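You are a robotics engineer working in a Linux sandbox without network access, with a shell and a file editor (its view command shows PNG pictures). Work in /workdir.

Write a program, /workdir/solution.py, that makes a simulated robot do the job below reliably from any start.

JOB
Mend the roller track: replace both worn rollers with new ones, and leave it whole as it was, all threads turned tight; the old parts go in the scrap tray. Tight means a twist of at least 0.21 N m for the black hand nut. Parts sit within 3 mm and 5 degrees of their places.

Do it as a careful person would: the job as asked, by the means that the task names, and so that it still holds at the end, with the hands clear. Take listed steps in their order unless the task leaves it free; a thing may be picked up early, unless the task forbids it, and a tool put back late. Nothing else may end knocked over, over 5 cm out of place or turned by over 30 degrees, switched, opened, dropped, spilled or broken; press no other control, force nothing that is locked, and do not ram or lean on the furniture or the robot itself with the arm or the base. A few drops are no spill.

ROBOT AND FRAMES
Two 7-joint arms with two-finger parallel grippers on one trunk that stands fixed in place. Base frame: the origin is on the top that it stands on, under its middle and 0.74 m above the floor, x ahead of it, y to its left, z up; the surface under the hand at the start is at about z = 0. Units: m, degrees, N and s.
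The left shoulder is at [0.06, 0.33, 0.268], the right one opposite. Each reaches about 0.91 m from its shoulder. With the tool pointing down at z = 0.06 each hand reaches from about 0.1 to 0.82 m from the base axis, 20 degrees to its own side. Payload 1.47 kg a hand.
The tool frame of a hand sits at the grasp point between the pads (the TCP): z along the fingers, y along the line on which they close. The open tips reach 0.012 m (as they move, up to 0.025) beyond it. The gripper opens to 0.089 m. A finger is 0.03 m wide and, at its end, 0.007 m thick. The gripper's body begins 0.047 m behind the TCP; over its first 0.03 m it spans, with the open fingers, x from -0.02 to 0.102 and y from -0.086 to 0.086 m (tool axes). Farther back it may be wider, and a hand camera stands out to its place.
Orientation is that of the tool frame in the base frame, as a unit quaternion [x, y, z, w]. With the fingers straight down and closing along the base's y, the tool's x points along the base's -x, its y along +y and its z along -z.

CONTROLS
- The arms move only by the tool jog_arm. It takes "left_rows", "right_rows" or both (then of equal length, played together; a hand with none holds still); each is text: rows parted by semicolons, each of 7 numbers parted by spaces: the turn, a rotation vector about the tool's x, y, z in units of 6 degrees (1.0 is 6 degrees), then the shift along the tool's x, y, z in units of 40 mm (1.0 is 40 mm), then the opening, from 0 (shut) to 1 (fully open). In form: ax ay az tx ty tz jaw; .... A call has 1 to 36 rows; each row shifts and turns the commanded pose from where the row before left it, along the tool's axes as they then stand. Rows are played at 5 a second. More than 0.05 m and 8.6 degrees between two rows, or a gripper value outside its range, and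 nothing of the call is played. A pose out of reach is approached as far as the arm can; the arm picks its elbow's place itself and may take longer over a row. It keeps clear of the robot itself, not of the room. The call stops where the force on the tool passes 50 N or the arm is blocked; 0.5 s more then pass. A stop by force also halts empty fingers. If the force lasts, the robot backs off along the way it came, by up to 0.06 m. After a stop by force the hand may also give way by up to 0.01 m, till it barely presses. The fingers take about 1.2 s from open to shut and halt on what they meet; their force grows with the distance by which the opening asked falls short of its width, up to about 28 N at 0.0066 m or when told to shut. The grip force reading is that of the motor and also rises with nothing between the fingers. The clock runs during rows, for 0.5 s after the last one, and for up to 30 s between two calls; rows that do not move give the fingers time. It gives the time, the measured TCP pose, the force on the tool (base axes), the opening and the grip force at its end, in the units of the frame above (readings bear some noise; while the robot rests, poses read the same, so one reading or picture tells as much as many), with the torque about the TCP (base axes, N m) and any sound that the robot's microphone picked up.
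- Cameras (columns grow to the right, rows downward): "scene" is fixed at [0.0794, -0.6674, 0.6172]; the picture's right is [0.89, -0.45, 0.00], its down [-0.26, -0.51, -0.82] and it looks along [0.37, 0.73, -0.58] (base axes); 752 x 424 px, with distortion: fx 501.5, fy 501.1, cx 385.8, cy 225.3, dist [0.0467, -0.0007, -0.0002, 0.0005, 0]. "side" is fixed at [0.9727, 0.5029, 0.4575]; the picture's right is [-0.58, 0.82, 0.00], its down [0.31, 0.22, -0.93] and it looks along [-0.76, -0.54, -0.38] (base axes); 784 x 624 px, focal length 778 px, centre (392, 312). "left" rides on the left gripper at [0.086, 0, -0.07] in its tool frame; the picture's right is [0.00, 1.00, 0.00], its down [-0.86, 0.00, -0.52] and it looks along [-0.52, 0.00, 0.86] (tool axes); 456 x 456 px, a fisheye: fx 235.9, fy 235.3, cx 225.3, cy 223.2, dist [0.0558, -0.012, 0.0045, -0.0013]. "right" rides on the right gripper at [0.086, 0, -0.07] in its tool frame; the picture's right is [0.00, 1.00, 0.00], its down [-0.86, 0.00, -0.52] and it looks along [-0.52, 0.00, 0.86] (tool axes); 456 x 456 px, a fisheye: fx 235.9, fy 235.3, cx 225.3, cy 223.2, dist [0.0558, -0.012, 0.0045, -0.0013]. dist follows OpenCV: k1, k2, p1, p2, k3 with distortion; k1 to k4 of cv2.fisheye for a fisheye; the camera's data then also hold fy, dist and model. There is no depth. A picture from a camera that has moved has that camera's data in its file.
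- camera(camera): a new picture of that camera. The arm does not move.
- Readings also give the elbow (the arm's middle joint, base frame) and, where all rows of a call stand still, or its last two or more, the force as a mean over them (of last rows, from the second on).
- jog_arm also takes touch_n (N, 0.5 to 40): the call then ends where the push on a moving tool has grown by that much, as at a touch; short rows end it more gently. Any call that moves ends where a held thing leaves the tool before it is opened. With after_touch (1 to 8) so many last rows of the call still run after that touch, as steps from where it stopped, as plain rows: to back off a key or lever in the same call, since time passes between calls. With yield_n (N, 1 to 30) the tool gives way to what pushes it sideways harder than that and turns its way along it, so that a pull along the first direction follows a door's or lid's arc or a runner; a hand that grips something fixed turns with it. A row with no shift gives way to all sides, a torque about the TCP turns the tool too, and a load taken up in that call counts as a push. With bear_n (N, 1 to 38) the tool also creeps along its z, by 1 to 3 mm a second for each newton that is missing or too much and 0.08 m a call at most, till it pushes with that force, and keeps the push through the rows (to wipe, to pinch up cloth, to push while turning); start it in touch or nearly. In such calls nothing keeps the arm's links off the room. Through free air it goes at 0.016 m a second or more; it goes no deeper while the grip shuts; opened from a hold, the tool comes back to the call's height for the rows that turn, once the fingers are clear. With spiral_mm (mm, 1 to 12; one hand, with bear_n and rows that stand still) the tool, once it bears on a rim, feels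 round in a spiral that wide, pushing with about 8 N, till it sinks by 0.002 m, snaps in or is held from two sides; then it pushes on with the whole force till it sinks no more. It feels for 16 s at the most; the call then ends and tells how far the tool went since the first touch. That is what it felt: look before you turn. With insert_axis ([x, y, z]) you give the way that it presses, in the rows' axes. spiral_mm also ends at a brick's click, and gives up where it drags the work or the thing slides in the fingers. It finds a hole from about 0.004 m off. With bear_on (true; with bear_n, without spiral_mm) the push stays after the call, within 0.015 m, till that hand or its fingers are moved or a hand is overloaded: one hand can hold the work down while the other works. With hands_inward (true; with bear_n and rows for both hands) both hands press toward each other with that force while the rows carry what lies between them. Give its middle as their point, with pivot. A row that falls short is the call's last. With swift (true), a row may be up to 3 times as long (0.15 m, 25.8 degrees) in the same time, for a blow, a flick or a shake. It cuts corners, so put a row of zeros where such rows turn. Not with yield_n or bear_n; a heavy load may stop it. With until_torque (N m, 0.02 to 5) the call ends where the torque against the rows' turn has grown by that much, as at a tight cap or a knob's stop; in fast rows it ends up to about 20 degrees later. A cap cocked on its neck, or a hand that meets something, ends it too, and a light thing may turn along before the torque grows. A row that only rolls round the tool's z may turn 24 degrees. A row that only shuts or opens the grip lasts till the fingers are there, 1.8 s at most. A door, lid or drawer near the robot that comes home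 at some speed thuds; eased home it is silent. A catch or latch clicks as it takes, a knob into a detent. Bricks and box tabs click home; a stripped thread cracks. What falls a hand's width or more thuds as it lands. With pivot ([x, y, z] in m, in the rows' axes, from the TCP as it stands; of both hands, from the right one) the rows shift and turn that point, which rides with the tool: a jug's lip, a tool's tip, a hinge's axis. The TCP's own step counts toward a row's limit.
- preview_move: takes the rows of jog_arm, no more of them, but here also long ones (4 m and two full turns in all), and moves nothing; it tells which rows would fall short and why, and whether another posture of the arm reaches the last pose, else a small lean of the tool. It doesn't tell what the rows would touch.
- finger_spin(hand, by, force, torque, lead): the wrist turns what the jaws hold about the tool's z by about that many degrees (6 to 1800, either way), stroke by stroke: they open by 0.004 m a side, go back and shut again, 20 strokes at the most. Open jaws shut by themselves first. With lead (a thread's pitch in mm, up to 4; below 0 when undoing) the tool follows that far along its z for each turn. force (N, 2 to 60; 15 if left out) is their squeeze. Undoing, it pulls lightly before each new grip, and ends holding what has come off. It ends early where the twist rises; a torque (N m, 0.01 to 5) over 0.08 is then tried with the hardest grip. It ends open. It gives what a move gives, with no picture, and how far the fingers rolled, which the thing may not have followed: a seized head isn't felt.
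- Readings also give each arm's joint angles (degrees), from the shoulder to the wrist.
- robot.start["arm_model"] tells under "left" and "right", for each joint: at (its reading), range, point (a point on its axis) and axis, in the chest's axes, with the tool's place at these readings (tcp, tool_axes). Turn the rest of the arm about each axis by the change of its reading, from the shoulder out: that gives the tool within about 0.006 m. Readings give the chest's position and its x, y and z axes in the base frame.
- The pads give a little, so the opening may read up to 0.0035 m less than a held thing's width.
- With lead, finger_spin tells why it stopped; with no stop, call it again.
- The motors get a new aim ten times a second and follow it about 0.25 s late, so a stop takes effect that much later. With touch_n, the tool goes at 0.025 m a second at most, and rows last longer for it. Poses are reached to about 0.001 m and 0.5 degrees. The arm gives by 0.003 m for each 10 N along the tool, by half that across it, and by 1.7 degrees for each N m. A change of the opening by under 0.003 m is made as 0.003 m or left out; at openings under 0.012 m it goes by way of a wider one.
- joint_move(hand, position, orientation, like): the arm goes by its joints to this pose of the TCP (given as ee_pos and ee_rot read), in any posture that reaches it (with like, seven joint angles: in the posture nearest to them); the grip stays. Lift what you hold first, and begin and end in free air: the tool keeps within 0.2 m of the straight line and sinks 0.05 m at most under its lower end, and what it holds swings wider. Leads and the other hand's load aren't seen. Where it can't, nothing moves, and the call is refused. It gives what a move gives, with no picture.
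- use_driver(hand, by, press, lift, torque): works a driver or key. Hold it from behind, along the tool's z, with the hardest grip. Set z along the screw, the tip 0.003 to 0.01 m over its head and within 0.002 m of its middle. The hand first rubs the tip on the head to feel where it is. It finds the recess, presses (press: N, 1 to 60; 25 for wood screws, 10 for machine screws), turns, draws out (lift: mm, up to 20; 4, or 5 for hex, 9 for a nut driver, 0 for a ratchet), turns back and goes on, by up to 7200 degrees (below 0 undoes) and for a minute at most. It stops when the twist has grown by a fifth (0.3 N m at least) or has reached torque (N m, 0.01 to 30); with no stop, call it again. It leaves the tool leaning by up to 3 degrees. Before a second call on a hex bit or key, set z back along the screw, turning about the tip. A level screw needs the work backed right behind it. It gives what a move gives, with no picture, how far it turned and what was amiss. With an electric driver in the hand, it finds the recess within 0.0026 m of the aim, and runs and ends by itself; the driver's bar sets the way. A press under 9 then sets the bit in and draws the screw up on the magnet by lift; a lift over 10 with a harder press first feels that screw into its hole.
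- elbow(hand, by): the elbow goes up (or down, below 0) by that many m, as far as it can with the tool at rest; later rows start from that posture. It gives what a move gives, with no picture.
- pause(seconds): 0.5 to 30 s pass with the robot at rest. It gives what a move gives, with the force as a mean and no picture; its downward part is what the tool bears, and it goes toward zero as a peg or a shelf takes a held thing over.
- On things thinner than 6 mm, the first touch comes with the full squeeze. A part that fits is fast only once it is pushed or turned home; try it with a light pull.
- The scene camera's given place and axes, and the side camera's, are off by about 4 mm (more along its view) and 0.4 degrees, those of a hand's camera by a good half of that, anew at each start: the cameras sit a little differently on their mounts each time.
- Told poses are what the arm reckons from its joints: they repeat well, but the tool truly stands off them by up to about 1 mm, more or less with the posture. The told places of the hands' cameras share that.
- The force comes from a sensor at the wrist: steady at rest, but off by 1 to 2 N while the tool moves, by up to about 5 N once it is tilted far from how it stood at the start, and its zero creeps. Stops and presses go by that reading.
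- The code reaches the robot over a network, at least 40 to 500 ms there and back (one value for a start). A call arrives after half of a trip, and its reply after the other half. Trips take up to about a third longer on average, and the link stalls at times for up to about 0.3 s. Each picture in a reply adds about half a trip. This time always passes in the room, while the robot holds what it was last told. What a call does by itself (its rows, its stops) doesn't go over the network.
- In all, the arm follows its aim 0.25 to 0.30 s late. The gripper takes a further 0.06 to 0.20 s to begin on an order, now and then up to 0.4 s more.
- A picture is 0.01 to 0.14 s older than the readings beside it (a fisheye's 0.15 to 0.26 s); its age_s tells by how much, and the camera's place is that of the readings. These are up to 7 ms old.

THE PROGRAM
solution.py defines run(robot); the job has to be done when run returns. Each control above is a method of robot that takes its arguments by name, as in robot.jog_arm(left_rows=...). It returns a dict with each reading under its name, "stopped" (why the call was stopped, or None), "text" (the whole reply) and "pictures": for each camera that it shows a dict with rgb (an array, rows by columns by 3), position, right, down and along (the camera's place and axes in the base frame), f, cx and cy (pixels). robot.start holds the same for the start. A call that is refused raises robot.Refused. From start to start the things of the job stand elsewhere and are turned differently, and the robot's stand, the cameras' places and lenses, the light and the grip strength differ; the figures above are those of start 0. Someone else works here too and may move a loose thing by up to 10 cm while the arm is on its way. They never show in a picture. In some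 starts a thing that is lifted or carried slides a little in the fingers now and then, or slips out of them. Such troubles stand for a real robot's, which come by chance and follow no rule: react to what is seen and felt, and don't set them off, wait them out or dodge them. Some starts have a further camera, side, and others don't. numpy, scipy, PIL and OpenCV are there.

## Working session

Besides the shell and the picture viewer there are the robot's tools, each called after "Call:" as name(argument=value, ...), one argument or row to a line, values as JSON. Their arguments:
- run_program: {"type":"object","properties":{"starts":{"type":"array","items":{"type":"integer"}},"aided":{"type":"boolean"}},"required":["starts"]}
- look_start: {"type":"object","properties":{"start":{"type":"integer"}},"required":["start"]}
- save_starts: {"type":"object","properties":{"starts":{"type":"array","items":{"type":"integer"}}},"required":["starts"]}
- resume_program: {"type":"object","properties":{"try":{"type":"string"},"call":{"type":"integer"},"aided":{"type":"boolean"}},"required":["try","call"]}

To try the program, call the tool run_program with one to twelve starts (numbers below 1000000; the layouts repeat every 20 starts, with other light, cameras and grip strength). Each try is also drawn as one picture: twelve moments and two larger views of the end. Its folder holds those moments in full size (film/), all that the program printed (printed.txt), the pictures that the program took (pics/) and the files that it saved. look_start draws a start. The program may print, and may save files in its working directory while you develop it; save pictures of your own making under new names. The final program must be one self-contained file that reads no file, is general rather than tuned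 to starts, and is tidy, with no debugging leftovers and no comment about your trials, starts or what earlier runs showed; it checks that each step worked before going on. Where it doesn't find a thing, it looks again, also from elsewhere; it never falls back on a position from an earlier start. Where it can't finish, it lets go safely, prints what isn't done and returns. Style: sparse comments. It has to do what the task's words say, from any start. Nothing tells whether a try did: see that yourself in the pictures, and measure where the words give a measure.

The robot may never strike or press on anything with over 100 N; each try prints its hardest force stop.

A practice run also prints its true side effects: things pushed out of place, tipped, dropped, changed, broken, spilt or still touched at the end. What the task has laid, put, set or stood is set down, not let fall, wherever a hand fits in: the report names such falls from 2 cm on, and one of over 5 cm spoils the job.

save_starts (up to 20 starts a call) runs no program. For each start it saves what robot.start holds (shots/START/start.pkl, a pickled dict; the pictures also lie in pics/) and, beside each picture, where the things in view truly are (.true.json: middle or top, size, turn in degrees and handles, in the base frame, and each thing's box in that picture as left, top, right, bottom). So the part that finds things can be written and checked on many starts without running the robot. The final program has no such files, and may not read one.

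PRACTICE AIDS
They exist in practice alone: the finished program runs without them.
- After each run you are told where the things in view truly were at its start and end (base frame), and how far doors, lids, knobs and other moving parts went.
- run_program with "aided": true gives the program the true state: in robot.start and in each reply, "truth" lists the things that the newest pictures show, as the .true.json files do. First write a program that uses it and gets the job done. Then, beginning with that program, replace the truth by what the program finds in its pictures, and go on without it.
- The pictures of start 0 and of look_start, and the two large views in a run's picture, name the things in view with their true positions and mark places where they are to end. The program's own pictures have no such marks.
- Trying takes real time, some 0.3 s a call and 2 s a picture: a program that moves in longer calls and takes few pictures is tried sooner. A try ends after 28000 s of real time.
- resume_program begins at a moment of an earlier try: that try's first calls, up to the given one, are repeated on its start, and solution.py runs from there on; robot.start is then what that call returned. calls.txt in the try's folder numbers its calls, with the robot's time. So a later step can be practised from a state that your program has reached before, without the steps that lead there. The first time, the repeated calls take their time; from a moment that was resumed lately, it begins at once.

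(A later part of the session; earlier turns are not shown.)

Call:
run_program(
  starts=[4,12,2],
)

```text
start 4: the program ran to its end; ended at 81 s after 77 calls; force stops 0; side effects: none; picture: runs/004_start4/film.png
truly, at the start (base frame, m): orange roller middle [0.43, 0.18, 0.046], turned -90.0 degrees; orange roller middle [0.331, 0.323, 0.025], turned -104.0 degrees; orange roller middle [0.43, 0.076, 0.046], turned -90.0 degrees; orange roller middle [0.316, 0.265, 0.025], turned -104.0 degrees; orange roller middle [0.43, -0.028, 0.046], turned -90.0 degrees; orange roller middle [0.43, -0.08, 0.046], turned -90.0 degrees; white guide rail middle [0.371, 0.05, 0.064], turned -90.0 degrees; white guide rail middle [0.489, 0.05, 0.064], turned -90.0 degrees; yellow sensor bridge middle [0.43, 0.05, 0.089], turned -90.0 degrees; black hand nut middle [0.371, 0.05, 0.094], turned -90.0 degrees; black hand nut middle [0.489, 0.05, 0.094], turned -90.0 degrees; worn roller middle [0.43, 0.128, 0.046], turned -90.0 degrees; worn roller middle [0.43, 0.024, 0.046], turned -90.0 degrees; scrap top [0.345, -0.236, 0.004], turned -114.0 degrees; roller cradle middle [0.324, 0.294, 0.014], turned -104.0 degrees; scrap tray middle [0.345, -0.236, 0.018], turned -114.0 degrees
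truly, at the end (base frame, m): orange roller middle [0.43, 0.18, 0.046], turned -90.0 degrees; orange roller middle [0.331, 0.323, 0.025], turned -104.0 degrees; orange roller middle [0.43, 0.076, 0.046], turned -90.0 degrees; orange roller middle [0.316, 0.265, 0.025], turned -104.0 degrees; orange roller middle [0.43, -0.028, 0.046], turned -90.0 degrees; orange roller middle [0.43, -0.08, 0.046], turned -90.0 degrees; white guide rail middle [0.371, 0.05, 0.064], turned -90.0 degrees; white guide rail middle [0.489, 0.05, 0.064], turned -90.0 degrees; yellow sensor bridge middle [0.43, 0.05, 0.089], turned -90.0 degrees; black hand nut middle [0.371, 0.05, 0.094], turned -90.0 degrees; black hand nut middle [0.489, 0.05, 0.094], turned -90.0 degrees; worn roller middle [0.43, 0.128, 0.046], turned -90.0 degrees; worn roller middle [0.43, 0.024, 0.046], turned -90.0 degrees; scrap top [0.345, -0.236, 0.004], turned -114.0 degrees; roller cradle middle [0.324, 0.294, 0.014], turned -104.0 degrees; scrap tray middle [0.345, -0.236, 0.018], turned -114.0 degrees
70.5, -28.8, -35.5, 143.9, -18.6, 61.6, -131.5]
yaw cmd [350. 150. 200.] [0.  0.  0.6] got [350.3 150.5 199.7] [0.   0.   0.46] [70.6, -28.8, -35.6, 143.9, -18.6, 61.6, -131.9]
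yaw cmd [350. 150. 200.] [0.  0.  0.3] got [350.3 150.5 199.7] [0.   0.   0.46] [70.6, -28.8, -35.6, 143.9, -18.6, 61.6, -131.9]
yaw cmd [350. 150. 200.] [0. 0. 0.] got [350.3 150.5 199.6] [0. 0. 0.] [70.7, -28.9, -35.7, 143.9, -18.7, 61.6, -132.4]
up cmd [350. 150. 220.] [0. 0. 0.] got [349.9 151.  220.2] [ 0.   -0.11  0.  ] [70.4, -30.4, -34.3, 141.6, -18.3, 65.3, -132.2]
back cmd [350. 150. 200.] [0. 0. 0.] got [349.8 151.1 199.2] [0.11 0.11 0.  ] [71.7, -29.3, -36.6, 143.9, -19.4, 61.9, -131.8]
up cmd [350. 150. 220.] [0. 0. 0.] got [350.  150.5 220.6] [0. 0. 0.] [71.4, -30.7, -35.1, 141.5, -18.8, 65.5, -131.7]
back cmd [350.2 150.  200. ] [0.  0.  0.1] got [349.8 150.5 200.1] [0.11 0.11 0.  ] [71.4, -29.2, -36.3, 143.8, -19.1, 61.9, -131.9]
up cmd [350. 150. 220.] [0. 0. 0.] got [349.9 150.5 219.9] [0. 0. 0.] [71.2, -30.5, -34.9, 141.5, -18.6, 65.4, -131.9]
back cmd [350.4 150.  200. ] [0.  0.  0.2] got [350.1 150.8 199.7] [0.11 0.11 0.  ] [71.1, -29.0, -36.1, 143.9, -19.0, 61.8, -132.1]
up cmd [350. 150. 220.] [0. 0. 0.] got [349.9 151.  220.1] [ 0.   -0.11  0.  ] [70.8, -30.5, -34.7, 141.6, -18.6, 65.4, -132.0]
back cmd [350.6 150.  200. ] [0.  0.  0.3] got [350.3 150.3 199.7] [0.11 0.11 0.34] [70.9, -28.8, -35.8, 143.8, -18.7, 61.7, -132.0]
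up cmd [350. 150. 220.] [0. 0. 0.] got [349.9 150.3 220.2] [0. 0. 0.] [70.6, -30.2, -34.4, 141.5, -18.3, 65.4, -132.2]
back cmd [350.8 150.  200. ] [0.  0.  0.4] got [350.8 150.8 199.7] [0.12 0.11 0.46] [70.5, -28.6, -35.6, 143.7, -18.5, 61.6, -132.1]
up cmd [350. 150. 220.] [0. 0. 0.] got [350.2 150.  220. ] [0. 0. 0.] [71.8, -30.5, -35.3, 141.4, -18.9, 65.6, -131.6]
back cmd [351. 150. 200.] [0.  0.  0.5] got [351.2 150.7 199.9] [0.12 0.11 0.46] [71.6, -28.9, -36.5, 143.6, -19.1, 61.8, -131.6]
up cmd [350. 150. 220.] [0. 0. 0.] got [349.6 150.8 219.8] [0.11 0.   0.  ] [71.4, -30.5, -35.1, 141.5, -18.7, 65.5, -131.8]
back cmd [351.2 150.  200. ] [0.  0.  0.6] got [351.1 150.5 200.4] [0.12 0.11 0.46] [71.3, -28.9, -36.2, 143.6, -18.9, 61.8, -131.7]
up cmd [350. 150. 220.] [0. 0. 0.] got [349.9 150.9 220.3] [0. 0. 0.] [71.0, -30.5, -34.8, 141.5, -18.6, 65.5, -132.0]
back cmd [351.4 150.  200. ] [0.  0.  0.7] got [351.7 150.1 200.2] [0.12 0.11 0.46] [71.0, -28.6, -36.0, 143.5, -18.7, 61.7, -131.9]
wall 1798119407.1179466 54.767269134521484

start 12: the program ran to its end; ended at 74 s after 77 calls; force stops 0; side effects: none; picture: runs/004_start12/film.png
truly, at the start (base frame, m): orange roller middle [0.28, 0.23, 0.046], turned -90.0 degrees; orange roller middle [0.219, 0.429, 0.025], turned -71.0 degrees; orange roller middle [0.28, 0.126, 0.046], turned -90.0 degrees; orange roller middle [0.239, 0.373, 0.025], turned -71.0 degrees; orange roller middle [0.28, 0.022, 0.046], turned -90.0 degrees; orange roller middle [0.28, -0.03, 0.046], turned -90.0 degrees; white guide rail middle [0.221, 0.1, 0.064], turned -90.0 degrees; white guide rail middle [0.339, 0.1, 0.064], turned -90.0 degrees; yellow sensor bridge middle [0.28, 0.1, 0.089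], turned -90.0 degrees; black hand nut middle [0.221, 0.1, 0.094], turned -90.0 degrees; black hand nut middle [0.339, 0.1, 0.094], turned -90.0 degrees; worn roller middle [0.28, 0.178, 0.046], turned -90.0 degrees; worn roller middle [0.28, 0.074, 0.046], turned -90.0 degrees; scrap top [0.21, -0.178, 0.004], turned -110.0 degrees; leaflet middle [0.487, 0.175, 0.133], turned -88.0 degrees; scrap tray middle [0.21, -0.178, 0.018], turned -110.0 degrees
truly, at the end (base frame, m): orange roller middle [0.28, 0.23, 0.046], turned -90.0 degrees; orange roller middle [0.219, 0.429, 0.025], turned -71.0 degrees; orange roller middle [0.28, 0.126, 0.046], turned -90.0 degrees; orange roller middle [0.239, 0.373, 0.025], turned -71.0 degrees; orange roller middle [0.28, 0.022, 0.046], turned -90.0 degrees; orange roller middle [0.28, -0.03, 0.046], turned -90.0 degrees; white guide rail middle [0.221, 0.1, 0.064], turned -90.0 degrees; white guide rail middle [0.339, 0.1, 0.064], turned -90.0 degrees; yellow sensor bridge middle [0.28, 0.1, 0.089], turned -90.0 degrees; black hand nut middle [0.221, 0.1, 0.094], turned -90.0 degrees; black hand nut middle [0.339, 0.1, 0.094], turned -90.0 degrees; worn roller middle [0.28, 0.178, 0.046], turned -90.0 degrees; worn roller middle [0.28, 0.074, 0.046], turned -90.0 degrees; scrap top [0.21, -0.178, 0.004], turned -110.0 degrees; leaflet middle [0.487, 0.175, 0.133], turned -88.0 degrees; roller cradle middle [0.229, 0.401, 0.014], turned -71.0 degrees
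] got [350.  149.8 200.2] [-0.   -0.23  1.03] [68.1, -28.1, -33.2, 144.1, -17.3, 61.0, -132.4]
yaw cmd [350. 150. 200.] [0.  0.  0.3] got [350.  149.8 200.2] [-0.12 -0.23  0.46] [68.2, -28.2, -33.3, 144.1, -17.4, 61.0, -132.9]
yaw cmd [350. 150. 200.] [0. 0. 0.] got [350.  149.9 200. ] [ 0.   -0.23  0.  ] [69.8, -28.6, -34.7, 144.0, -18.3, 61.2, -132.6]
up cmd [350. 150. 220.] [0. 0. 0.] got [349.9 149.9 220.2] [-0.11 -0.34  0.  ] [69.5, -30.1, -33.4, 141.7, -17.8, 64.9, -132.5]
back cmd [350. 150. 200.] [0. 0. 0.] got [350.2 149.8 200.1] [ 0.   -0.23  0.  ] [69.5, -28.6, -34.5, 144.0, -18.1, 61.2, -132.7]
up cmd [350. 150. 220.] [0. 0. 0.] got [349.7 149.9 220. ] [-0.11 -0.34  0.  ] [69.3, -30.0, -33.2, 141.8, -17.7, 64.8, -132.6]
back cmd [350.2 150.  200. ] [0.  0.  0.1] got [349.8 150.1 200.6] [ 0.   -0.23  0.  ] [69.2, -28.6, -34.2, 144.0, -17.9, 61.3, -132.9]
up cmd [350. 150. 220.] [0. 0. 0.] got [350.3 149.9 219.8] [-0.11 -0.34  0.  ] [69.0, -29.9, -33.0, 141.7, -17.5, 64.8, -132.8]
back cmd [350.4 150.  200. ] [0.  0.  0.2] got [350.2 150.2 199.6] [ 0.11 -0.12  0.46] [68.9, -28.3, -34.0, 144.0, -17.7, 61.2, -132.7]
up cmd [350. 150. 220.] [0. 0. 0.] got [349.9 149.3 220.5] [ 0.11 -0.11 -0.11] [68.8, -29.6, -32.7, 141.5, -17.2, 65.1, -133.0]
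back cmd [350.6 150.  200. ] [0.  0.  0.3] got [350.5 149.9 200. ] [ 0.23 -0.    0.46] [68.7, -28.0, -33.7, 143.8, -17.4, 61.3, -132.8]
up cmd [350. 150. 220.] [0. 0. 0.] got [350.  149.7 220.5] [ 0.   -0.23 -0.11] [68.5, -29.6, -32.5, 141.6, -17.2, 64.9, -133.2]
back cmd [350.8 150.  200. ] [0.  0.  0.4] got [350.2 149.8 199.6] [ 0.11 -0.    0.34] [68.3, -28.0, -33.5, 143.9, -17.3, 61.2, -132.9]
up cmd [350. 150. 220.] [0. 0. 0.] got [349.4 149.7 220.1] [ 0.11 -0.11  0.11] [69.7, -30.0, -33.4, 141.6, -17.8, 65.1, -132.3]
back cmd [351. 150. 200.] [0.  0.  0.5] got [351.  149.6 199.9] [ 0.11 -0.12  0.46] [69.6, -28.3, -34.6, 143.8, -18.0, 61.3, -132.5]
up cmd [350. 150. 220.] [0. 0. 0.] got [349.8 150.1 219.9] [-0.   -0.23  0.46] [69.3, -29.9, -33.2, 141.7, -17.7, 65.0, -132.3]
back cmd [351.2 150.  200. ] [0.  0.  0.6] got [351.2 150.  200. ] [-0.   -0.11  0.46] [69.2, -28.3, -34.4, 143.9, -17.9, 61.2, -132.6]
up cmd [350. 150. 220.] [0. 0. 0.] got [349.3 150.  220.1] [ 0.   -0.23 -0.11] [69.1, -29.9, -33.0, 141.7, -17.6, 65.0, -132.7]
back cmd [351.4 150.  200. ] [0.  0.  0.7] got [351.3 149.4 200.4] [ 0.11 -0.12  0.92] [69.0, -28.0, -34.0, 143.7, -17.6, 61.3, -132.3]
wall 1798119408.254817 50.51746582984924

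start 2: the program ran to its end; ended at 78 s after 77 calls; force stops 0; side effects: none; picture: runs/004_start2/film.png
truly, at the start (base frame, m): orange roller middle [0.43, 0.33, 0.046], turned -90.0 degrees; orange roller middle [0.344, 0.502, 0.025], turned -76.0 degrees; orange roller middle [0.43, 0.226, 0.046], turned -90.0 degrees; orange roller middle [0.359, 0.444, 0.025], turned -76.0 degrees; orange roller middle [0.43, 0.122, 0.046], turned -90.0 degrees; orange roller middle [0.43, 0.07, 0.046], turned -90.0 degrees; white guide rail middle [0.371, 0.2, 0.064], turned -90.0 degrees; white guide rail middle [0.489, 0.2, 0.064], turned -90.0 degrees; yellow sensor bridge middle [0.43, 0.2, 0.089], turned -90.0 degrees; black hand nut middle [0.371, 0.2, 0.094], turned -90.0 degrees; black hand nut middle [0.489, 0.2, 0.094], turned -90.0 degrees; worn roller middle [0.43, 0.278, 0.046], turned -90.0 degrees; worn roller middle [0.43, 0.174, 0.046], turned -90.0 degrees; scrap top [0.402, -0.097, 0.004], turned -56.0 degrees; scrap tray middle [0.402, -0.097, 0.018], turned -56.0 degrees; roller cradle middle [0.351, 0.473, 0.014], turned -76.0 degrees
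truly, at the end (base frame, m): orange roller middle [0.43, 0.33, 0.046], turned -90.0 degrees; orange roller middle [0.344, 0.502, 0.025], turned -76.0 degrees; orange roller middle [0.43, 0.226, 0.046], turned -90.0 degrees; orange roller middle [0.359, 0.444, 0.025], turned -76.0 degrees; orange roller middle [0.43, 0.122, 0.046], turned -90.0 degrees; orange roller middle [0.43, 0.07, 0.046], turned -90.0 degrees; white guide rail middle [0.371, 0.2, 0.064], turned -90.0 degrees; white guide rail middle [0.489, 0.2, 0.064], turned -90.0 degrees; yellow sensor bridge middle [0.43, 0.2, 0.089], turned -90.0 degrees; black hand nut middle [0.371, 0.2, 0.094], turned -90.0 degrees; black hand nut middle [0.489, 0.2, 0.094], turned -90.0 degrees; worn roller middle [0.43, 0.278, 0.046], turned -90.0 degrees; worn roller middle [0.43, 0.174, 0.046], turned -90.0 degrees; scrap top [0.402, -0.097, 0.004], turned -56.0 degrees; scrap tray middle [0.402, -0.097, 0.018], turned -56.0 degrees; leaflet middle [0.688, 0.258, 0.133], turned -80.0 degrees
 0.92] [-43.7, -57.4, 60.5, 140.5, 47.9, 81.2, 171.3]
yaw cmd [350. 150. 200.] [0.  0.  0.6] got [349.3 150.  199.9] [0.   0.   0.46] [-43.6, -57.3, 60.5, 140.5, 47.9, 81.1, 170.8]
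yaw cmd [350. 150. 200.] [0.  0.  0.3] got [349.3 150.  199.9] [0.   0.   0.46] [-43.6, -57.3, 60.5, 140.6, 47.9, 81.1, 170.9]
yaw cmd [350. 150. 200.] [0. 0. 0.] got [349.3 150.  199.9] [ 0.    0.   -0.11] [-43.5, -57.2, 60.5, 140.6, 47.8, 81.0, 170.4]
up cmd [350. 150. 220.] [0. 0. 0.] got [348.9 150.2 220.2] [ 0.   -0.11  0.  ] [-43.4, -57.0, 57.8, 138.4, 45.6, 83.6, 171.0]
back cmd [350. 150. 200.] [0. 0. 0.] got [350.3 149.7 200.1] [0. 0. 0.] [-43.6, -56.8, 60.5, 140.4, 47.5, 80.8, 170.6]
up cmd [350. 150. 220.] [0. 0. 0.] got [349.5 150.6 220.5] [ 0.   -0.11  0.  ] [-43.8, -57.5, 57.9, 138.3, 46.0, 84.0, 170.6]
back cmd [350.2 150.  200. ] [0.  0.  0.1] got [349.9 150.1 199.5] [0.   0.11 0.  ] [-43.9, -57.3, 60.7, 140.4, 47.9, 81.2, 170.2]
up cmd [350. 150. 220.] [0. 0. 0.] got [349.2 150.7 219.6] [ 0.   -0.11  0.  ] [-43.6, -57.3, 57.9, 138.5, 45.9, 83.7, 170.7]
back cmd [350.4 150.  200. ] [0.  0.  0.2] got [349.9 149.5 199.7] [0.   0.11 0.  ] [-43.7, -57.1, 60.7, 140.4, 47.8, 81.0, 170.5]
up cmd [350. 150. 220.] [0. 0. 0.] got [349.3 150.1 219.9] [ 0.   -0.11  0.  ] [-43.4, -57.1, 57.9, 138.4, 45.7, 83.6, 171.0]
back cmd [350.6 150.  200. ] [0.  0.  0.3] got [349.7 149.8 200. ] [0.12 0.11 0.46] [-43.7, -56.9, 60.6, 140.3, 47.6, 81.0, 171.0]
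up cmd [350. 150. 220.] [0. 0. 0.] got [349.5 149.8 220.4] [ 0.11  0.11 -0.11] [-43.4, -56.6, 58.0, 138.2, 45.4, 83.5, 171.1]
back cmd [350.8 150.  200. ] [0.  0.  0.4] got [350.2 149.8 200. ] [0.12 0.23 0.34] [-44.2, -57.3, 60.8, 140.2, 47.9, 81.4, 170.6]
up cmd [350. 150. 220.] [0. 0. 0.] got [349.8 150.  220.5] [ 0.    0.   -0.11] [-43.8, -57.1, 58.0, 138.2, 45.7, 83.9, 170.8]
back cmd [351. 150. 200.] [0.  0.  0.5] got [350.6 149.6 199.6] [0.   0.   0.34] [-43.9, -57.1, 60.8, 140.4, 47.9, 81.0, 170.8]
up cmd [350. 150. 220.] [0. 0. 0.] got [348.9 150.2 220.1] [0. 0. 0.] [-43.4, -57.1, 57.9, 138.4, 45.6, 83.7, 171.0]
back cmd [351.2 150.  200. ] [0.  0.  0.6] got [350.8 150.1 200.2] [0.   0.11 0.46] [-43.8, -56.8, 60.7, 140.3, 47.6, 80.9, 171.0]
up cmd [350. 150. 220.] [0. 0. 0.] got [349.4 150.1 220.6] [0. 0. 0.] [-43.4, -56.7, 57.9, 138.3, 45.5, 83.5, 171.1]
back cmd [351.4 150.  200. ] [0.  0.  0.7] got [351.1 149.5 200. ] [0.   0.   0.34] [-44.2, -57.3, 60.8, 140.2, 48.0, 81.3, 170.7]
wall 1798119410.2077746 53.20096516609192
```

```bash
cd /workdir; ls runs; grep wall runs/00[4-9]*/printed.txt; cat runs/*4_start4/printed.txt | tr -s ' '
```

```text
002_start4
003_start4
004_start12
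004_start2
004_start4
runs/004_start12/printed.txt:wall 1798119357.7373512
runs/004_start12/printed.txt:wall 1798119408.254817 50.51746582984924
runs/004_start2/printed.txt:wall 1798119357.00681
runs/004_start2/printed.txt:wall 1798119410.2077746 53.20096516609192
runs/004_start4/printed.txt:wall 1798119352.3506777
runs/004_start4/printed.txt:wall 1798119407.1179466 54.767269134521484
wall 1798119352.3506777
start cmd [350. 150. 200.] [0. 0. 0.] got [349.4 149.7 199.5] [0.23 0. 0. ] [70.9, -28.9, -35.7, 143.9, -18.8, 61.7, -132.0]
ax0 cmd [350.3 150. 200. ] [0. 0. 0.] got [349.8 150.1 199.9] [0. 0. 0.] [70.9, -29.0, -35.8, 143.9, -18.8, 61.6, -132.2]
ax0 cmd [350.6 150. 200. ] [0. 0. 0.] got [350.8 151. 199.7] [0. 0. 0.] [70.9, -28.9, -35.9, 143.8, -18.8, 61.6, -132.3]
ax0 cmd [350.9 150. 200. ] [0. 0. 0.] got [350.7 151. 199.7] [0. 0. 0.] [70.9, -28.9, -35.9, 143.8, -18.8, 61.6, -132.3]
ax0 cmd [351.2 150. 200. ] [0. 0. 0.] got [350.7 151. 199.7] [0. 0. 0.] [70.9, -28.9, -35.9, 143.8, -18.8, 61.6, -132.3]
ax0 cmd [351.5 150. 200. ] [0. 0. 0.] got [352.2 150.3 199.7] [0. 0. 0.] [71.0, -28.6, -36.1, 143.6, -18.7, 61.5, -132.4]
ax0 cmd [351.8 150. 200. ] [0. 0. 0.] got [352.2 150.3 199.8] [0. 0. 0.] [71.0, -28.6, -36.0, 143.6, -18.7, 61.5, -132.4]
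ax0 cmd [352.1 150. 200. ] [0. 0. 0.] got [352.2 150.3 199.8] [0. 0. 0.] [71.0, -28.6, -36.0, 143.6, -18.7, 61.5, -132.4]
ax0 cmd [352.4 150. 200. ] [0. 0. 0.] got [352.2 150.3 199.8] [0. 0. 0.] [71.0, -28.6, -36.0, 143.6, -18.7, 61.5, -132.4]
ax0 cmd [352.7 150. 200. ] [0. 0. 0.] got [353. 150.5 199.7] [0. 0. 0.] [71.0, -28.5, -36.2, 143.5, -18.7, 61.5, -132.6]
ax0 cmd [353. 150. 200.] [0. 0. 0.] got [352.9 150.5 199.7] [0. 0. 0.] [71.0, -28.5, -36.2, 143.5, -18.7, 61.5, -132.6]
ax0 cmd [352.4 150. 200. ] [0. 0. 0.] got [352.9 150.5 199.7] [0. 0. 0.] [71.0, -28.5, -36.2, 143.5, -18.7, 61.5, -132.6]
ax0 cmd [351.8 150. 200. ] [0. 0. 0.] got [351.9 150.3 199.8] [0. 0. 0.] [70.9, -28.6, -36.0, 143.6, -18.7, 61.5, -132.4]
ax0 cmd [351.2 150. 200. ] [0. 0. 0.] got [352. 150.3 199.8] [0. 0. 0.] [70.9, -28.6, -36.0, 143.6, -18.7, 61.5, -132.4]
ax0 cmd [350.6 150. 200. ] [0. 0. 0.] got [350.7 151. 199.6] [0. 0. 0.] [70.8, -28.9, -35.9, 143.9, -18.8, 61.6, -132.3]
ax0 cmd [350. 150. 200.] [0. 0. 0.] got [349.8 150.5 199.7] [0. 0. 0.] [70.8, -29.0, -35.7, 144.0, -18.8, 61.6, -132.2]
ax1 cmd [350. 150.3 200. ] [0. 0. 0.] got [349.8 150.5 199.7] [0. 0. 0.] [70.8, -29.0, -35.7, 144.0, -18.8, 61.6, -132.2]
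ax1 cmd [350. 150.6 200. ] [0. 0. 0.] got [349.8 150.5 199.7] [0. 0. 0.] [70.8, -29.0, -35.7, 144.0, -18.8, 61.6, -132.2]
ax1 cmd [350. 150.9 200. ] [0. 0. 0.] got [350.5 151.8 200.6] [0. 0. 0.] [70.7, -29.2, -35.8, 143.9, -18.9, 61.8, -132.3]
ax1 cmd [350. 151.2 200. ] [0. 0. 0.] got [350.5 151.7 200.5] [0. 0. 0.] [70.7, -29.1, -35.8, 143.9, -18.9, 61.8, -132.3]
ax1 cmd [350. 151.5 200. ] [0. 0. 0.] got [350.5 151.7 200.5] [0. 0. 0.] [70.7, -29.2, -35.8, 143.9, -18.9, 61.8, -132.3]
ax1 cmd [350. 151.8 200. ] [0. 0. 0.] got [350.5 151.7 200.5] [0. 0. 0.] [70.7, -29.2, -35.8, 143.9, -18.9, 61.8, -132.3]
ax1 cmd [350. 152.1 200. ] [0. 0. 0.] got [350. 152.6 200.5] [0. 0. 0.] [70.6, -29.4, -35.7, 144.0, -19.0, 61.9, -132.3]
ax1 cmd [350. 152.4 200. ] [0. 0. 0.] got [350. 152.5 200.5] [0. 0. 0.] [70.6, -29.4, -35.7, 144.0, -19.0, 61.9, -132.3]
ax1 cmd [350. 152.7 200. ] [0. 0. 0.] got [350. 152.5 200.5] [0. 0. 0.] [70.6, -29.4, -35.7, 144.0, -19.0, 61.9, -132.3]
ax1 cmd [350. 153. 200.] [0. 0. 0.] got [349.5 153.7 200.6] [0. 0. 0.] [70.5, -29.6, -35.7, 144.2, -19.1, 61.9, -132.3]
ax1 cmd [350. 152.4 200. ] [0. 0. 0.] got [349.9 152.6 200.4] [0. 0. 0.] [70.6, -29.3, -35.7, 144.0, -19.0, 61.9, -132.3]
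ax1 cmd [350. 151.8 200. ] [0. 0. 0.] got [349.9 152.6 200.4] [0. 0. 0.] [70.6, -29.4, -35.7, 144.1, -19.0, 61.9, -132.3]
ax1 cmd [350. 151.2 200. ] [0. 0. 0.] got [350.2 151.9 200.1] [0. 0. 0.] [70.7, -29.1, -35.8, 143.9, -18.9, 61.8, -132.3]
ax1 cmd [350. 150.6 200. ] [0. 0. 0.] got [350.2 151.9 200.2] [0. 0. 0.] [70.7, -29.1, -35.7, 143.9, -18.9, 61.8, -132.3]
ax1 cmd [350. 150. 200.] [0. 0. 0.] got [349.6 150.2 200.5] [0. 0. 0.] [70.8, -29.0, -35.6, 143.9, -18.7, 61.7, -132.2]
ax2 cmd [350. 150. 200.3] [0. 0. 0.] got [349.6 150.2 200.5] [0. 0. 0.] [70.8, -29.0, -35.6, 143.9, -18.7, 61.7, -132.2]
ax2 cmd [350. 150. 200.6] [0. 0. 0.] got [349.6 150.2 200.5] [0. 0. 0.] [70.8, -29.0, -35.6, 143.9, -18.8, 61.7, -132.2]
ax2 cmd [350. 150. 200.9] [0. 0. 0.] got [349.7 150.4 201.3] [0. 0. 0.] [70.8, -29.1, -35.6, 143.8, -18.7, 61.9, -132.2]
ax2 cmd [350. 150. 201.2] [0. 0. 0.] got [349.7 150.3 201.2] [0. 0. 0.] [70.8, -29.1, -35.6, 143.8, -18.7, 61.9, -132.2]
ax2 cmd [350. 150. 201.5] [0. 0. 0.] got [349.7 150.3 201.2] [0. 0. 0.] [70.8, -29.1, -35.6, 143.8, -18.7, 61.9, -132.2]
ax2 cmd [350. 150. 201.8] [0. 0. 0.] got [349.7 150.3 201.2] [0. 0. 0.] [70.8, -29.1, -35.6, 143.8, -18.7, 61.9, -132.2]
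ax2 cmd [350. 150. 202.1] [0. 0. 0.] got [349.8 150.2 202.4] [0. 0. 0.] [70.8, -29.2, -35.5, 143.7, -18.7, 62.1, -132.2]
ax2 cmd [350. 150. 202.4] [0. 0. 0.] got [349.8 150.3 202.3] [0. 0. 0.] [70.8, -29.2, -35.5, 143.7, -18.7, 62.1, -132.2]
ax2 cmd [350. 150. 202.7] [0. 0. 0.] got [349.8 150.3 202.3] [0. 0. 0.] [70.8, -29.2, -35.5, 143.7, -18.7, 62.1, -132.2]
ax2 cmd [350. 150. 203.] [0. 0. 0.] got [349.6 150.2 203.2] [0. 0. 0.] [70.7, -29.2, -35.4, 143.6, -18.7, 62.3, -132.2]
ax2 cmd [350. 150. 202.4] [0. 0. 0.] got [349.4 150.2 202. ] [0.11 0. 0. ] [70.7, -29.1, -35.5, 143.7, -18.7, 62.1, -132.2]
ax2 cmd [350. 150. 201.8] [0. 0. 0.] got [349.4 150.1 202.1] [0. 0. 0.] [70.7, -29.2, -35.5, 143.7, -18.7, 62.1, -132.2]
ax2 cmd [350. 150. 201.2] [0. 0. 0.] got [349.8 150.3 201.2] [0. 0. 0.] [70.7, -29.1, -35.6, 143.8, -18.7, 61.9, -132.2]
ax2 cmd [350. 150. 200.6] [0. 0. 0.] got [349.8 150.3 201.3] [0. 0. 0.] [70.7, -29.1, -35.6, 143.8, -18.7, 61.9, -132.2]
ax2 cmd [350. 150. 200.] [0. 0. 0.] got [349.6 150.3 199.9] [0. 0. 0.] [70.7, -29.0, -35.6, 143.9, -18.7, 61.6, -132.2]
yaw cmd [350. 150. 200.] [0. 0. 0.15] got [349.6 150.3 200. ] [0. 0. 0.] [70.7, -29.0, -35.6, 143.9, -18.7, 61.7, -132.2]
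yaw cmd [350. 150. 200.] [0. 0. 0.3] got [349.6 150.3 200. ] [0. 0. 0.46] [70.6, -29.0, -35.5, 143.9, -18.7, 61.6, -131.7]
yaw cmd [350. 150. 200.] [0. 0. 0.45] got [349.5 150.2 200. ] [0. 0. 0.46] [70.6, -29.0, -35.5, 143.9, -18.7, 61.6, -131.7]
yaw cmd [350. 150. 200.] [0. 0. 0.6] got [349.6 150.2 200. ] [0. 0. 0.46] [70.6, -29.0, -35.5, 143.9, -18.7, 61.6, -131.7]
yaw cmd [350. 150. 200.] [0. 0. 0.75] got [349.5 150.3 200. ] [0. 0. 0.46] [70.6, -29.0, -35.5, 143.9, -18.7, 61.6, -131.7]
yaw cmd [350. 150. 200.] [0. 0. 0.9] got [350.4 150.6 199.8] [0. 0. 1.03] [70.5, -28.8, -35.6, 143.9, -18.6, 61.6, -131.4]
yaw cmd [350. 150. 200.] [0. 0. 1.05] got [350.4 150.5 199.8] [0. 0. 1.03] [70.5, -28.8, -35.5, 143.9, -18.6, 61.6, -131.4]
yaw cmd [350. 150. 200.] [0. 0. 1.2] got [350.4 150.5 199.8] [0. 0. 1.03] [70.5, -28.8, -35.5, 143.9, -18.6, 61.6, -131.4]
yaw cmd [350. 150. 200.] [0. 0. 1.35] got [350.4 150.5 199.8] [0. 0. 1.49] [70.4, -28.8, -35.4, 143.9, -18.5, 61.5, -131.0]
yaw cmd [350. 150. 200.] [0. 0. 1.5] got [350.4 150.5 199.8] [0. 0. 1.49] [70.4, -28.8, -35.5, 143.9, -18.5, 61.5, -131.0]
yaw cmd [350. 150. 200.] [0. 0. 1.2] got [350.4 150.5 199.8] [0. 0. 1.49] [70.4, -28.8, -35.5, 143.9, -18.5, 61.5, -131.0]
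yaw cmd [350. 150. 200.] [0. 0. 0.9] got [350.3 150.5 199.7] [0. 0. 1.03] [70.5, -28.8, -35.5, 143.9, -18.6, 61.6, -131.5]
yaw cmd [350. 150. 200.] [0. 0. 0.6] got [350.3 150.5 199.7] [0. 0. 0.46] [70.6, -28.8, -35.6, 143.9, -18.6, 61.6, -131.9]
yaw cmd [350. 150. 200.] [0. 0. 0.3] got [350.3 150.5 199.7] [0. 0. 0.46] [70.6, -28.8, -35.6, 143.9, -18.6, 61.6, -131.9]
yaw cmd [350. 150. 200.] [0. 0. 0.] got [350.3 150.5 199.6] [0. 0. 0.] [70.7, -28.9, -35.7, 143.9, -18.7, 61.6, -132.4]
up cmd [350. 150. 220.] [0. 0. 0.] got [349.9 151. 220.2] [ 0. -0.11 0. ] [70.4, -30.4, -34.3, 141.6, -18.3, 65.3, -132.2]
back cmd [350. 150. 200.] [0. 0. 0.] got [349.8 151.1 199.2] [0.11 0.11 0. ] [71.7, -29.3, -36.6, 143.9, -19.4, 61.9, -131.8]
up cmd [350. 150. 220.] [0. 0. 0.] got [350. 150.5 220.6] [0. 0. 0.] [71.4, -30.7, -35.1, 141.5, -18.8, 65.5, -131.7]
back cmd [350.2 150. 200. ] [0. 0. 0.1] got [349.8 150.5 200.1] [0.11 0.11 0. ] [71.4, -29.2, -36.3, 143.8, -19.1, 61.9, -131.9]
up cmd [350. 150. 220.] [0. 0. 0.] got [349.9 150.5 219.9] [0. 0. 0.] [71.2, -30.5, -34.9, 141.5, -18.6, 65.4, -131.9]
back cmd [350.4 150. 200. ] [0. 0. 0.2] got [350.1 150.8 199.7] [0.11 0.11 0. ] [71.1, -29.0, -36.1, 143.9, -19.0, 61.8, -132.1]
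up cmd [350. 150. 220.] [0. 0. 0.] got [349.9 151. 220.1] [ 0. -0.11 0. ] [70.8, -30.5, -34.7, 141.6, -18.6, 65.4, -132.0]
back cmd [350.6 150. 200. ] [0. 0. 0.3] got [350.3 150.3 199.7] [0.11 0.11 0.34] [70.9, -28.8, -35.8, 143.8, -18.7, 61.7, -132.0]
up cmd [350. 150. 220.] [0. 0. 0.] got [349.9 150.3 220.2] [0. 0. 0.] [70.6, -30.2, -34.4, 141.5, -18.3, 65.4, -132.2]
back cmd [350.8 150. 200. ] [0. 0. 0.4] got [350.8 150.8 199.7] [0.12 0.11 0.46] [70.5, -28.6, -35.6, 143.7, -18.5, 61.6, -132.1]
up cmd [350. 150. 220.] [0. 0. 0.] got [350.2 150. 220. ] [0. 0. 0.] [71.8, -30.5, -35.3, 141.4, -18.9, 65.6, -131.6]
back cmd [351. 150. 200.] [0. 0. 0.5] got [351.2 150.7 199.9] [0.12 0.11 0.46] [71.6, -28.9, -36.5, 143.6, -19.1, 61.8, -131.6]
up cmd [350. 150. 220.] [0. 0. 0.] got [349.6 150.8 219.8] [0.11 0. 0. ] [71.4, -30.5, -35.1, 141.5, -18.7, 65.5, -131.8]
back cmd [351.2 150. 200. ] [0. 0. 0.6] got [351.1 150.5 200.4] [0.12 0.11 0.46] [71.3, -28.9, -36.2, 143.6, -18.9, 61.8, -131.7]
up cmd [350. 150. 220.] [0. 0. 0.] got [349.9 150.9 220.3] [0. 0. 0.] [71.0, -30.5, -34.8, 141.5, -18.6, 65.5, -132.0]
back cmd [351.4 150. 200. ] [0. 0. 0.7] got [351.7 150.1 200.2] [0.12 0.11 0.46] [71.0, -28.6, -36.0, 143.5, -18.7, 61.7, -131.9]
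wall 1798119407.1179466 54.767269134521484
```

```bash
cd /workdir; cat > lib0.py <<'E'
import numpy as np, cv2, math, pickle, time
from scipy.spatial.transform import Rotation as Rot
np.set_printoptions(suppress=True,linewidth=200)
LOG=open('log.txt','w',buffering=1)
def log(*a): print(*a,file=LOG)
def down(yaw):
    return Rot.from_euler('z',yaw,degrees=True).as_matrix()@np.diag([-1.,1,-1])
def txt(o): log('   TEXT:',[l for l in o['text'].split('\n') if not l.startswith(('left_','right_','chest','time_s'))])
class H:
    def __init__(s,robot):
        s.r=robot; s.last=dict(robot.start); s.n=0
        s.jaw={h:(0.0 if s.last[h+'_gripper_force']>5 else min(1,s.last[h+'_gripper_width']/0.089)) for h in('left','right')}
        s.cmd={h:s.pose(h) for h in('left','right')}; s.cnt={'left':1,'right':1}
    def upd(s,o):
        s.last.update(o); return o
    def pose(s,h):
        return np.array(s.last[h+'_ee_pos']),Rot.from_quat(s.last[h+'_ee_rot']).as_matrix()
    def reset(s,h): s.cmd[h]=s.pose(h); s.cnt[h]=1
    def rows(s,h,p,R=None,jaw=None,step=0.04,astep=7):
        p0,R0=s.cmd[h]
        if R is None: R=R0
        if jaw is None: jaw=s.jaw[h]
        p=np.array(p,float)
        rv=Rot.from_matrix(R0.T@R).as_rotvec()
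        n=max(1,math.ceil(np.linalg.norm(p-p0)/step),math.ceil(np.degrees(np.linalg.norm(rv))/astep))
        out=[]
        for i in range(n):
            Ri=R0@Rot.from_rotvec(rv*i/n).as_matrix()
            out.append([*np.degrees(rv/n)/6,*(Ri.T@(p-p0)/n/0.04),jaw])
        return out
    def jog(s,h,rows,**k):
        s.jaw[h]=rows[-1][6]
        t=';'.join(' '.join(f'{v:.5f}' for v in r) for r in rows)
        o=s.upd(s.r.jog_arm(**{h+'_rows':t},**k))
        p,R=s.cmd[h]
        for r in rows:
            p=p+R@np.array(r[3:6])*0.04; R=R@Rot.from_rotvec(np.radians(np.array(r[:3])*6)).as_matrix()
        s.cmd[h]=(p,R)
        if o['stopped'] or 'bear_n' in k or 'yield_n' in k: s.reset(h)
        elif np.linalg.norm(o[h+'_force'])<3 and np.abs(np.array(rows)[:,:6]).sum()>0.1:
            s.cnt[h]+=1; g=1/min(s.cnt[h],5); q,Q=s.pose(h)
            s.cmd[h]=(p+g*(q-p),R@Rot.from_rotvec(g*Rot.from_matrix(R.T@Q).as_rotvec()).as_matrix())
        return o
    def go(s,h,p,R=None,jaw=None,step=0.04,**k):
        rows=s.rows(h,p,R,jaw,step)
        while rows:
            o=s.jog(h,rows[:36],**k); rows=rows[36:]
            if o['stopped']: break
        s.rep(h,o,f'go {np.round(np.array(p)*1000,1)}')
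        return o
    def rep(s,h,o,m=''):
        p,R=s.pose(h)
        e=Rot.from_matrix(R@down(0).T).as_euler('xyz',degrees=True)
        log(f"[{o['time_s']:.1f}] {h[0]} {m} -> {p*1000} {e.round(1)} F{o[h+'_force']} M{o[h+'_moment']} w{o[h+'_gripper_width']} g{o[h+'_gripper_force']} q{np.round(o[h+'_joint angles']).astype(int)} {str(o['stopped'] or '')[:70]}")
        x=[l for l in o['text'].split('\n') if not l.startswith(('left','right','chest','time_s','stopped'))]
        if x: log('     ',x)
    def grip(s,h,w):
        o=s.jog(h,[[0,0,0,0,0,0,w/0.089]]); s.rep(h,o,f'grip {w}'); return o
    def pic(s,c):
        o=s.upd(s.r.camera(camera=c)); return o['pictures'][c]
    def spin(s,h,**k):
        o=s.upd(s.r.finger_spin(hand=h,**k)); s.reset(h); s.rep(h,o,f'spin {k}')
        if o[h+'_gripper_force']<5: s.jaw[h]=o[h+'_gripper_width']/0.089
        else: s.jaw[h]=0
        return o
    def tr(s,n):
        s.pic('left'); log('   TRUE',[(t['centre'],t['yaw'],t['tilt']) for t in s.last['truth'] if n in t['name'] and 'centre' in t])
E
cat lib0.py > solution.py; cat >> solution.py <<'E'
def run(robot):
    h=H(robot); L='left'
    c=np.array([0.43,0.05,0]); Z=np.array([0,0,1.])
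    def put(p,yaw,zc,w,zup=0.17):
        h.go(L,[p[0],p[1],zup],down(yaw)); h.go(L,[p[0],p[1],zc+0.012],down(yaw))
        h.go(L,[p[0],p[1],zc-0.01],down(yaw),step=0.002,touch_n=3); h.grip(L,w); h.go(L,[p[0],p[1],zup],down(yaw))
    p,R=h.pose(L)
    h.go(L,[p[0],p[1],0.17],R); h.go(L,[p[0],p[1],0.17],down(135));h.go(L,[p[0],p[1],0.17],down(45))
    put([0.18,0.17],45,0.028,0.05); h.tr('nut')
    n=c+[0.059,0,0]
    h.go(L,n+0.16*Z,down(45)); h.go(L,n+0.1135*Z,down(45)); h.grip(L,0)
    for k in range(3):
        o=h.spin(L,by=-1800,lead=-1.25,force=15,torque=0.6)
        if o['stopped']: break
    h.tr('nut')
    p,R=h.pose(L); h.go(L,[p[0],p[1],0.17],R); 
    if h.last['left_joint angles'][6]>20: h.go(L,[p[0],p[1],0.17],down(135))
    h.go(L,[p[0],p[1],0.17],down(45))
    put([0.17,0.25],45,0.028,0.05); h.tr('nut')
    h.go(L,c+[0.03,0,0.13],down(0)); h.pic(L)
    h.go(L,c+[0.0,0,0.13],down(0)); h.pic(L)
    h.go(L,c+[0.0,0,0.0985],down(0)); h.grip(L,0); h.pic(L)
    h.go(L,c+[0,0,0.13],step=0.004);h.pic(L)
    put([0.17,0.04],0,0.0255,0.05); h.tr('bridge')
    for dx,x in((-0.059,0.30),(0.059,0.25)):
        h.go(L,c+[dx,0,0.14],down(90),jaw=0.036/0.089); h.pic(L)
        h.go(L,c+[dx,0,0.084],down(90)); h.pic(L); h.grip(L,0); h.pic(L)
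        h.go(L,c+[dx,0,0.13],step=0.004);h.pic(L)
        put([x,0.04],90,0.029,0.036); h.tr('rail')
    h.go(L,c+[0.06,0,0.15],down(0),jaw=1); h.pic(L)
    h.go(L,c+[0.0,0.078,0.10],down(0),jaw=0.044/0.089); h.pic(L)
    h.go(L,c+[0.0,0.078,0.06],down(0)); h.grip(L,0); h.pic(L)
    h.go(L,c+[0.0,0.078,0.13],down(0),step=0.004); h.pic(L)
    h.pic('side'); h.pic('scene')
E
```

```text
(no output)
```

Call:
resume_program(
  try="003_start4",
  call=33,
  aided=true,
)

```text
start 4: the program ran to its end; ended at 510 s after 79 calls; force stops 0; side effects: rt worn0 is still touched; picture: runs/005_start4/film.png
truly, at the start (base frame, m): orange roller middle [0.43, 0.18, 0.046], turned -90.0 degrees; orange roller middle [0.331, 0.323, 0.025], turned -104.0 degrees; orange roller middle [0.43, 0.076, 0.046], turned -90.0 degrees; orange roller middle [0.316, 0.265, 0.025], turned -104.0 degrees; orange roller middle [0.43, -0.028, 0.046], turned -90.0 degrees; orange roller middle [0.43, -0.08, 0.046], turned -90.0 degrees; white guide rail middle [0.371, 0.05, 0.064], turned -90.0 degrees; white guide rail middle [0.489, 0.05, 0.064], turned -90.0 degrees; yellow sensor bridge middle [0.43, 0.05, 0.089], turned -90.0 degrees; black hand nut middle [0.371, 0.05, 0.094], turned -90.0 degrees; black hand nut middle [0.489, 0.05, 0.094], turned -90.0 degrees; worn roller middle [0.43, 0.128, 0.046], turned -90.0 degrees; worn roller middle [0.43, 0.024, 0.046], turned -90.0 degrees; scrap top [0.345, -0.236, 0.004], turned -114.0 degrees; roller cradle middle [0.324, 0.294, 0.014], turned -104.0 degrees; scrap tray middle [0.345, -0.236, 0.018], turned -114.0 degrees
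truly, at the end (base frame, m): orange roller middle [0.43, 0.18, 0.046], turned -90.0 degrees; orange roller middle [0.331, 0.323, 0.025], turned -104.0 degrees; orange roller middle [0.43, 0.076, 0.046], turned -90.0 degrees; orange roller middle [0.316, 0.265, 0.025], turned -104.0 degrees; orange roller middle [0.43, -0.028, 0.046], turned -90.0 degrees; orange roller middle [0.43, -0.08, 0.046], turned -90.0 degrees; white guide rail middle [0.3, 0.04, 0.009], turned -90.0 degrees; white guide rail middle [0.267, 0.039, 0.009], turned -90.0 degrees; yellow sensor bridge middle [0.17, 0.039, 0.016], turned -90.0 degrees; black hand nut middle [0.181, 0.17, 0.009], turned 91.0 degrees; black hand nut middle [0.304, 0.221, 0.009], turned 15.0 degrees; worn roller middle [0.43, 0.128, 0.117], turned -90.0 degrees; worn roller middle [0.43, 0.024, 0.046], turned -90.0 degrees; scrap top [0.345, -0.236, 0.004], turned -114.0 degrees; roller cradle middle [0.324, 0.294, 0.014], turned -104.0 degrees; leaflet middle [0.699, 0.138, 0.133], turned -89.0 degrees
```

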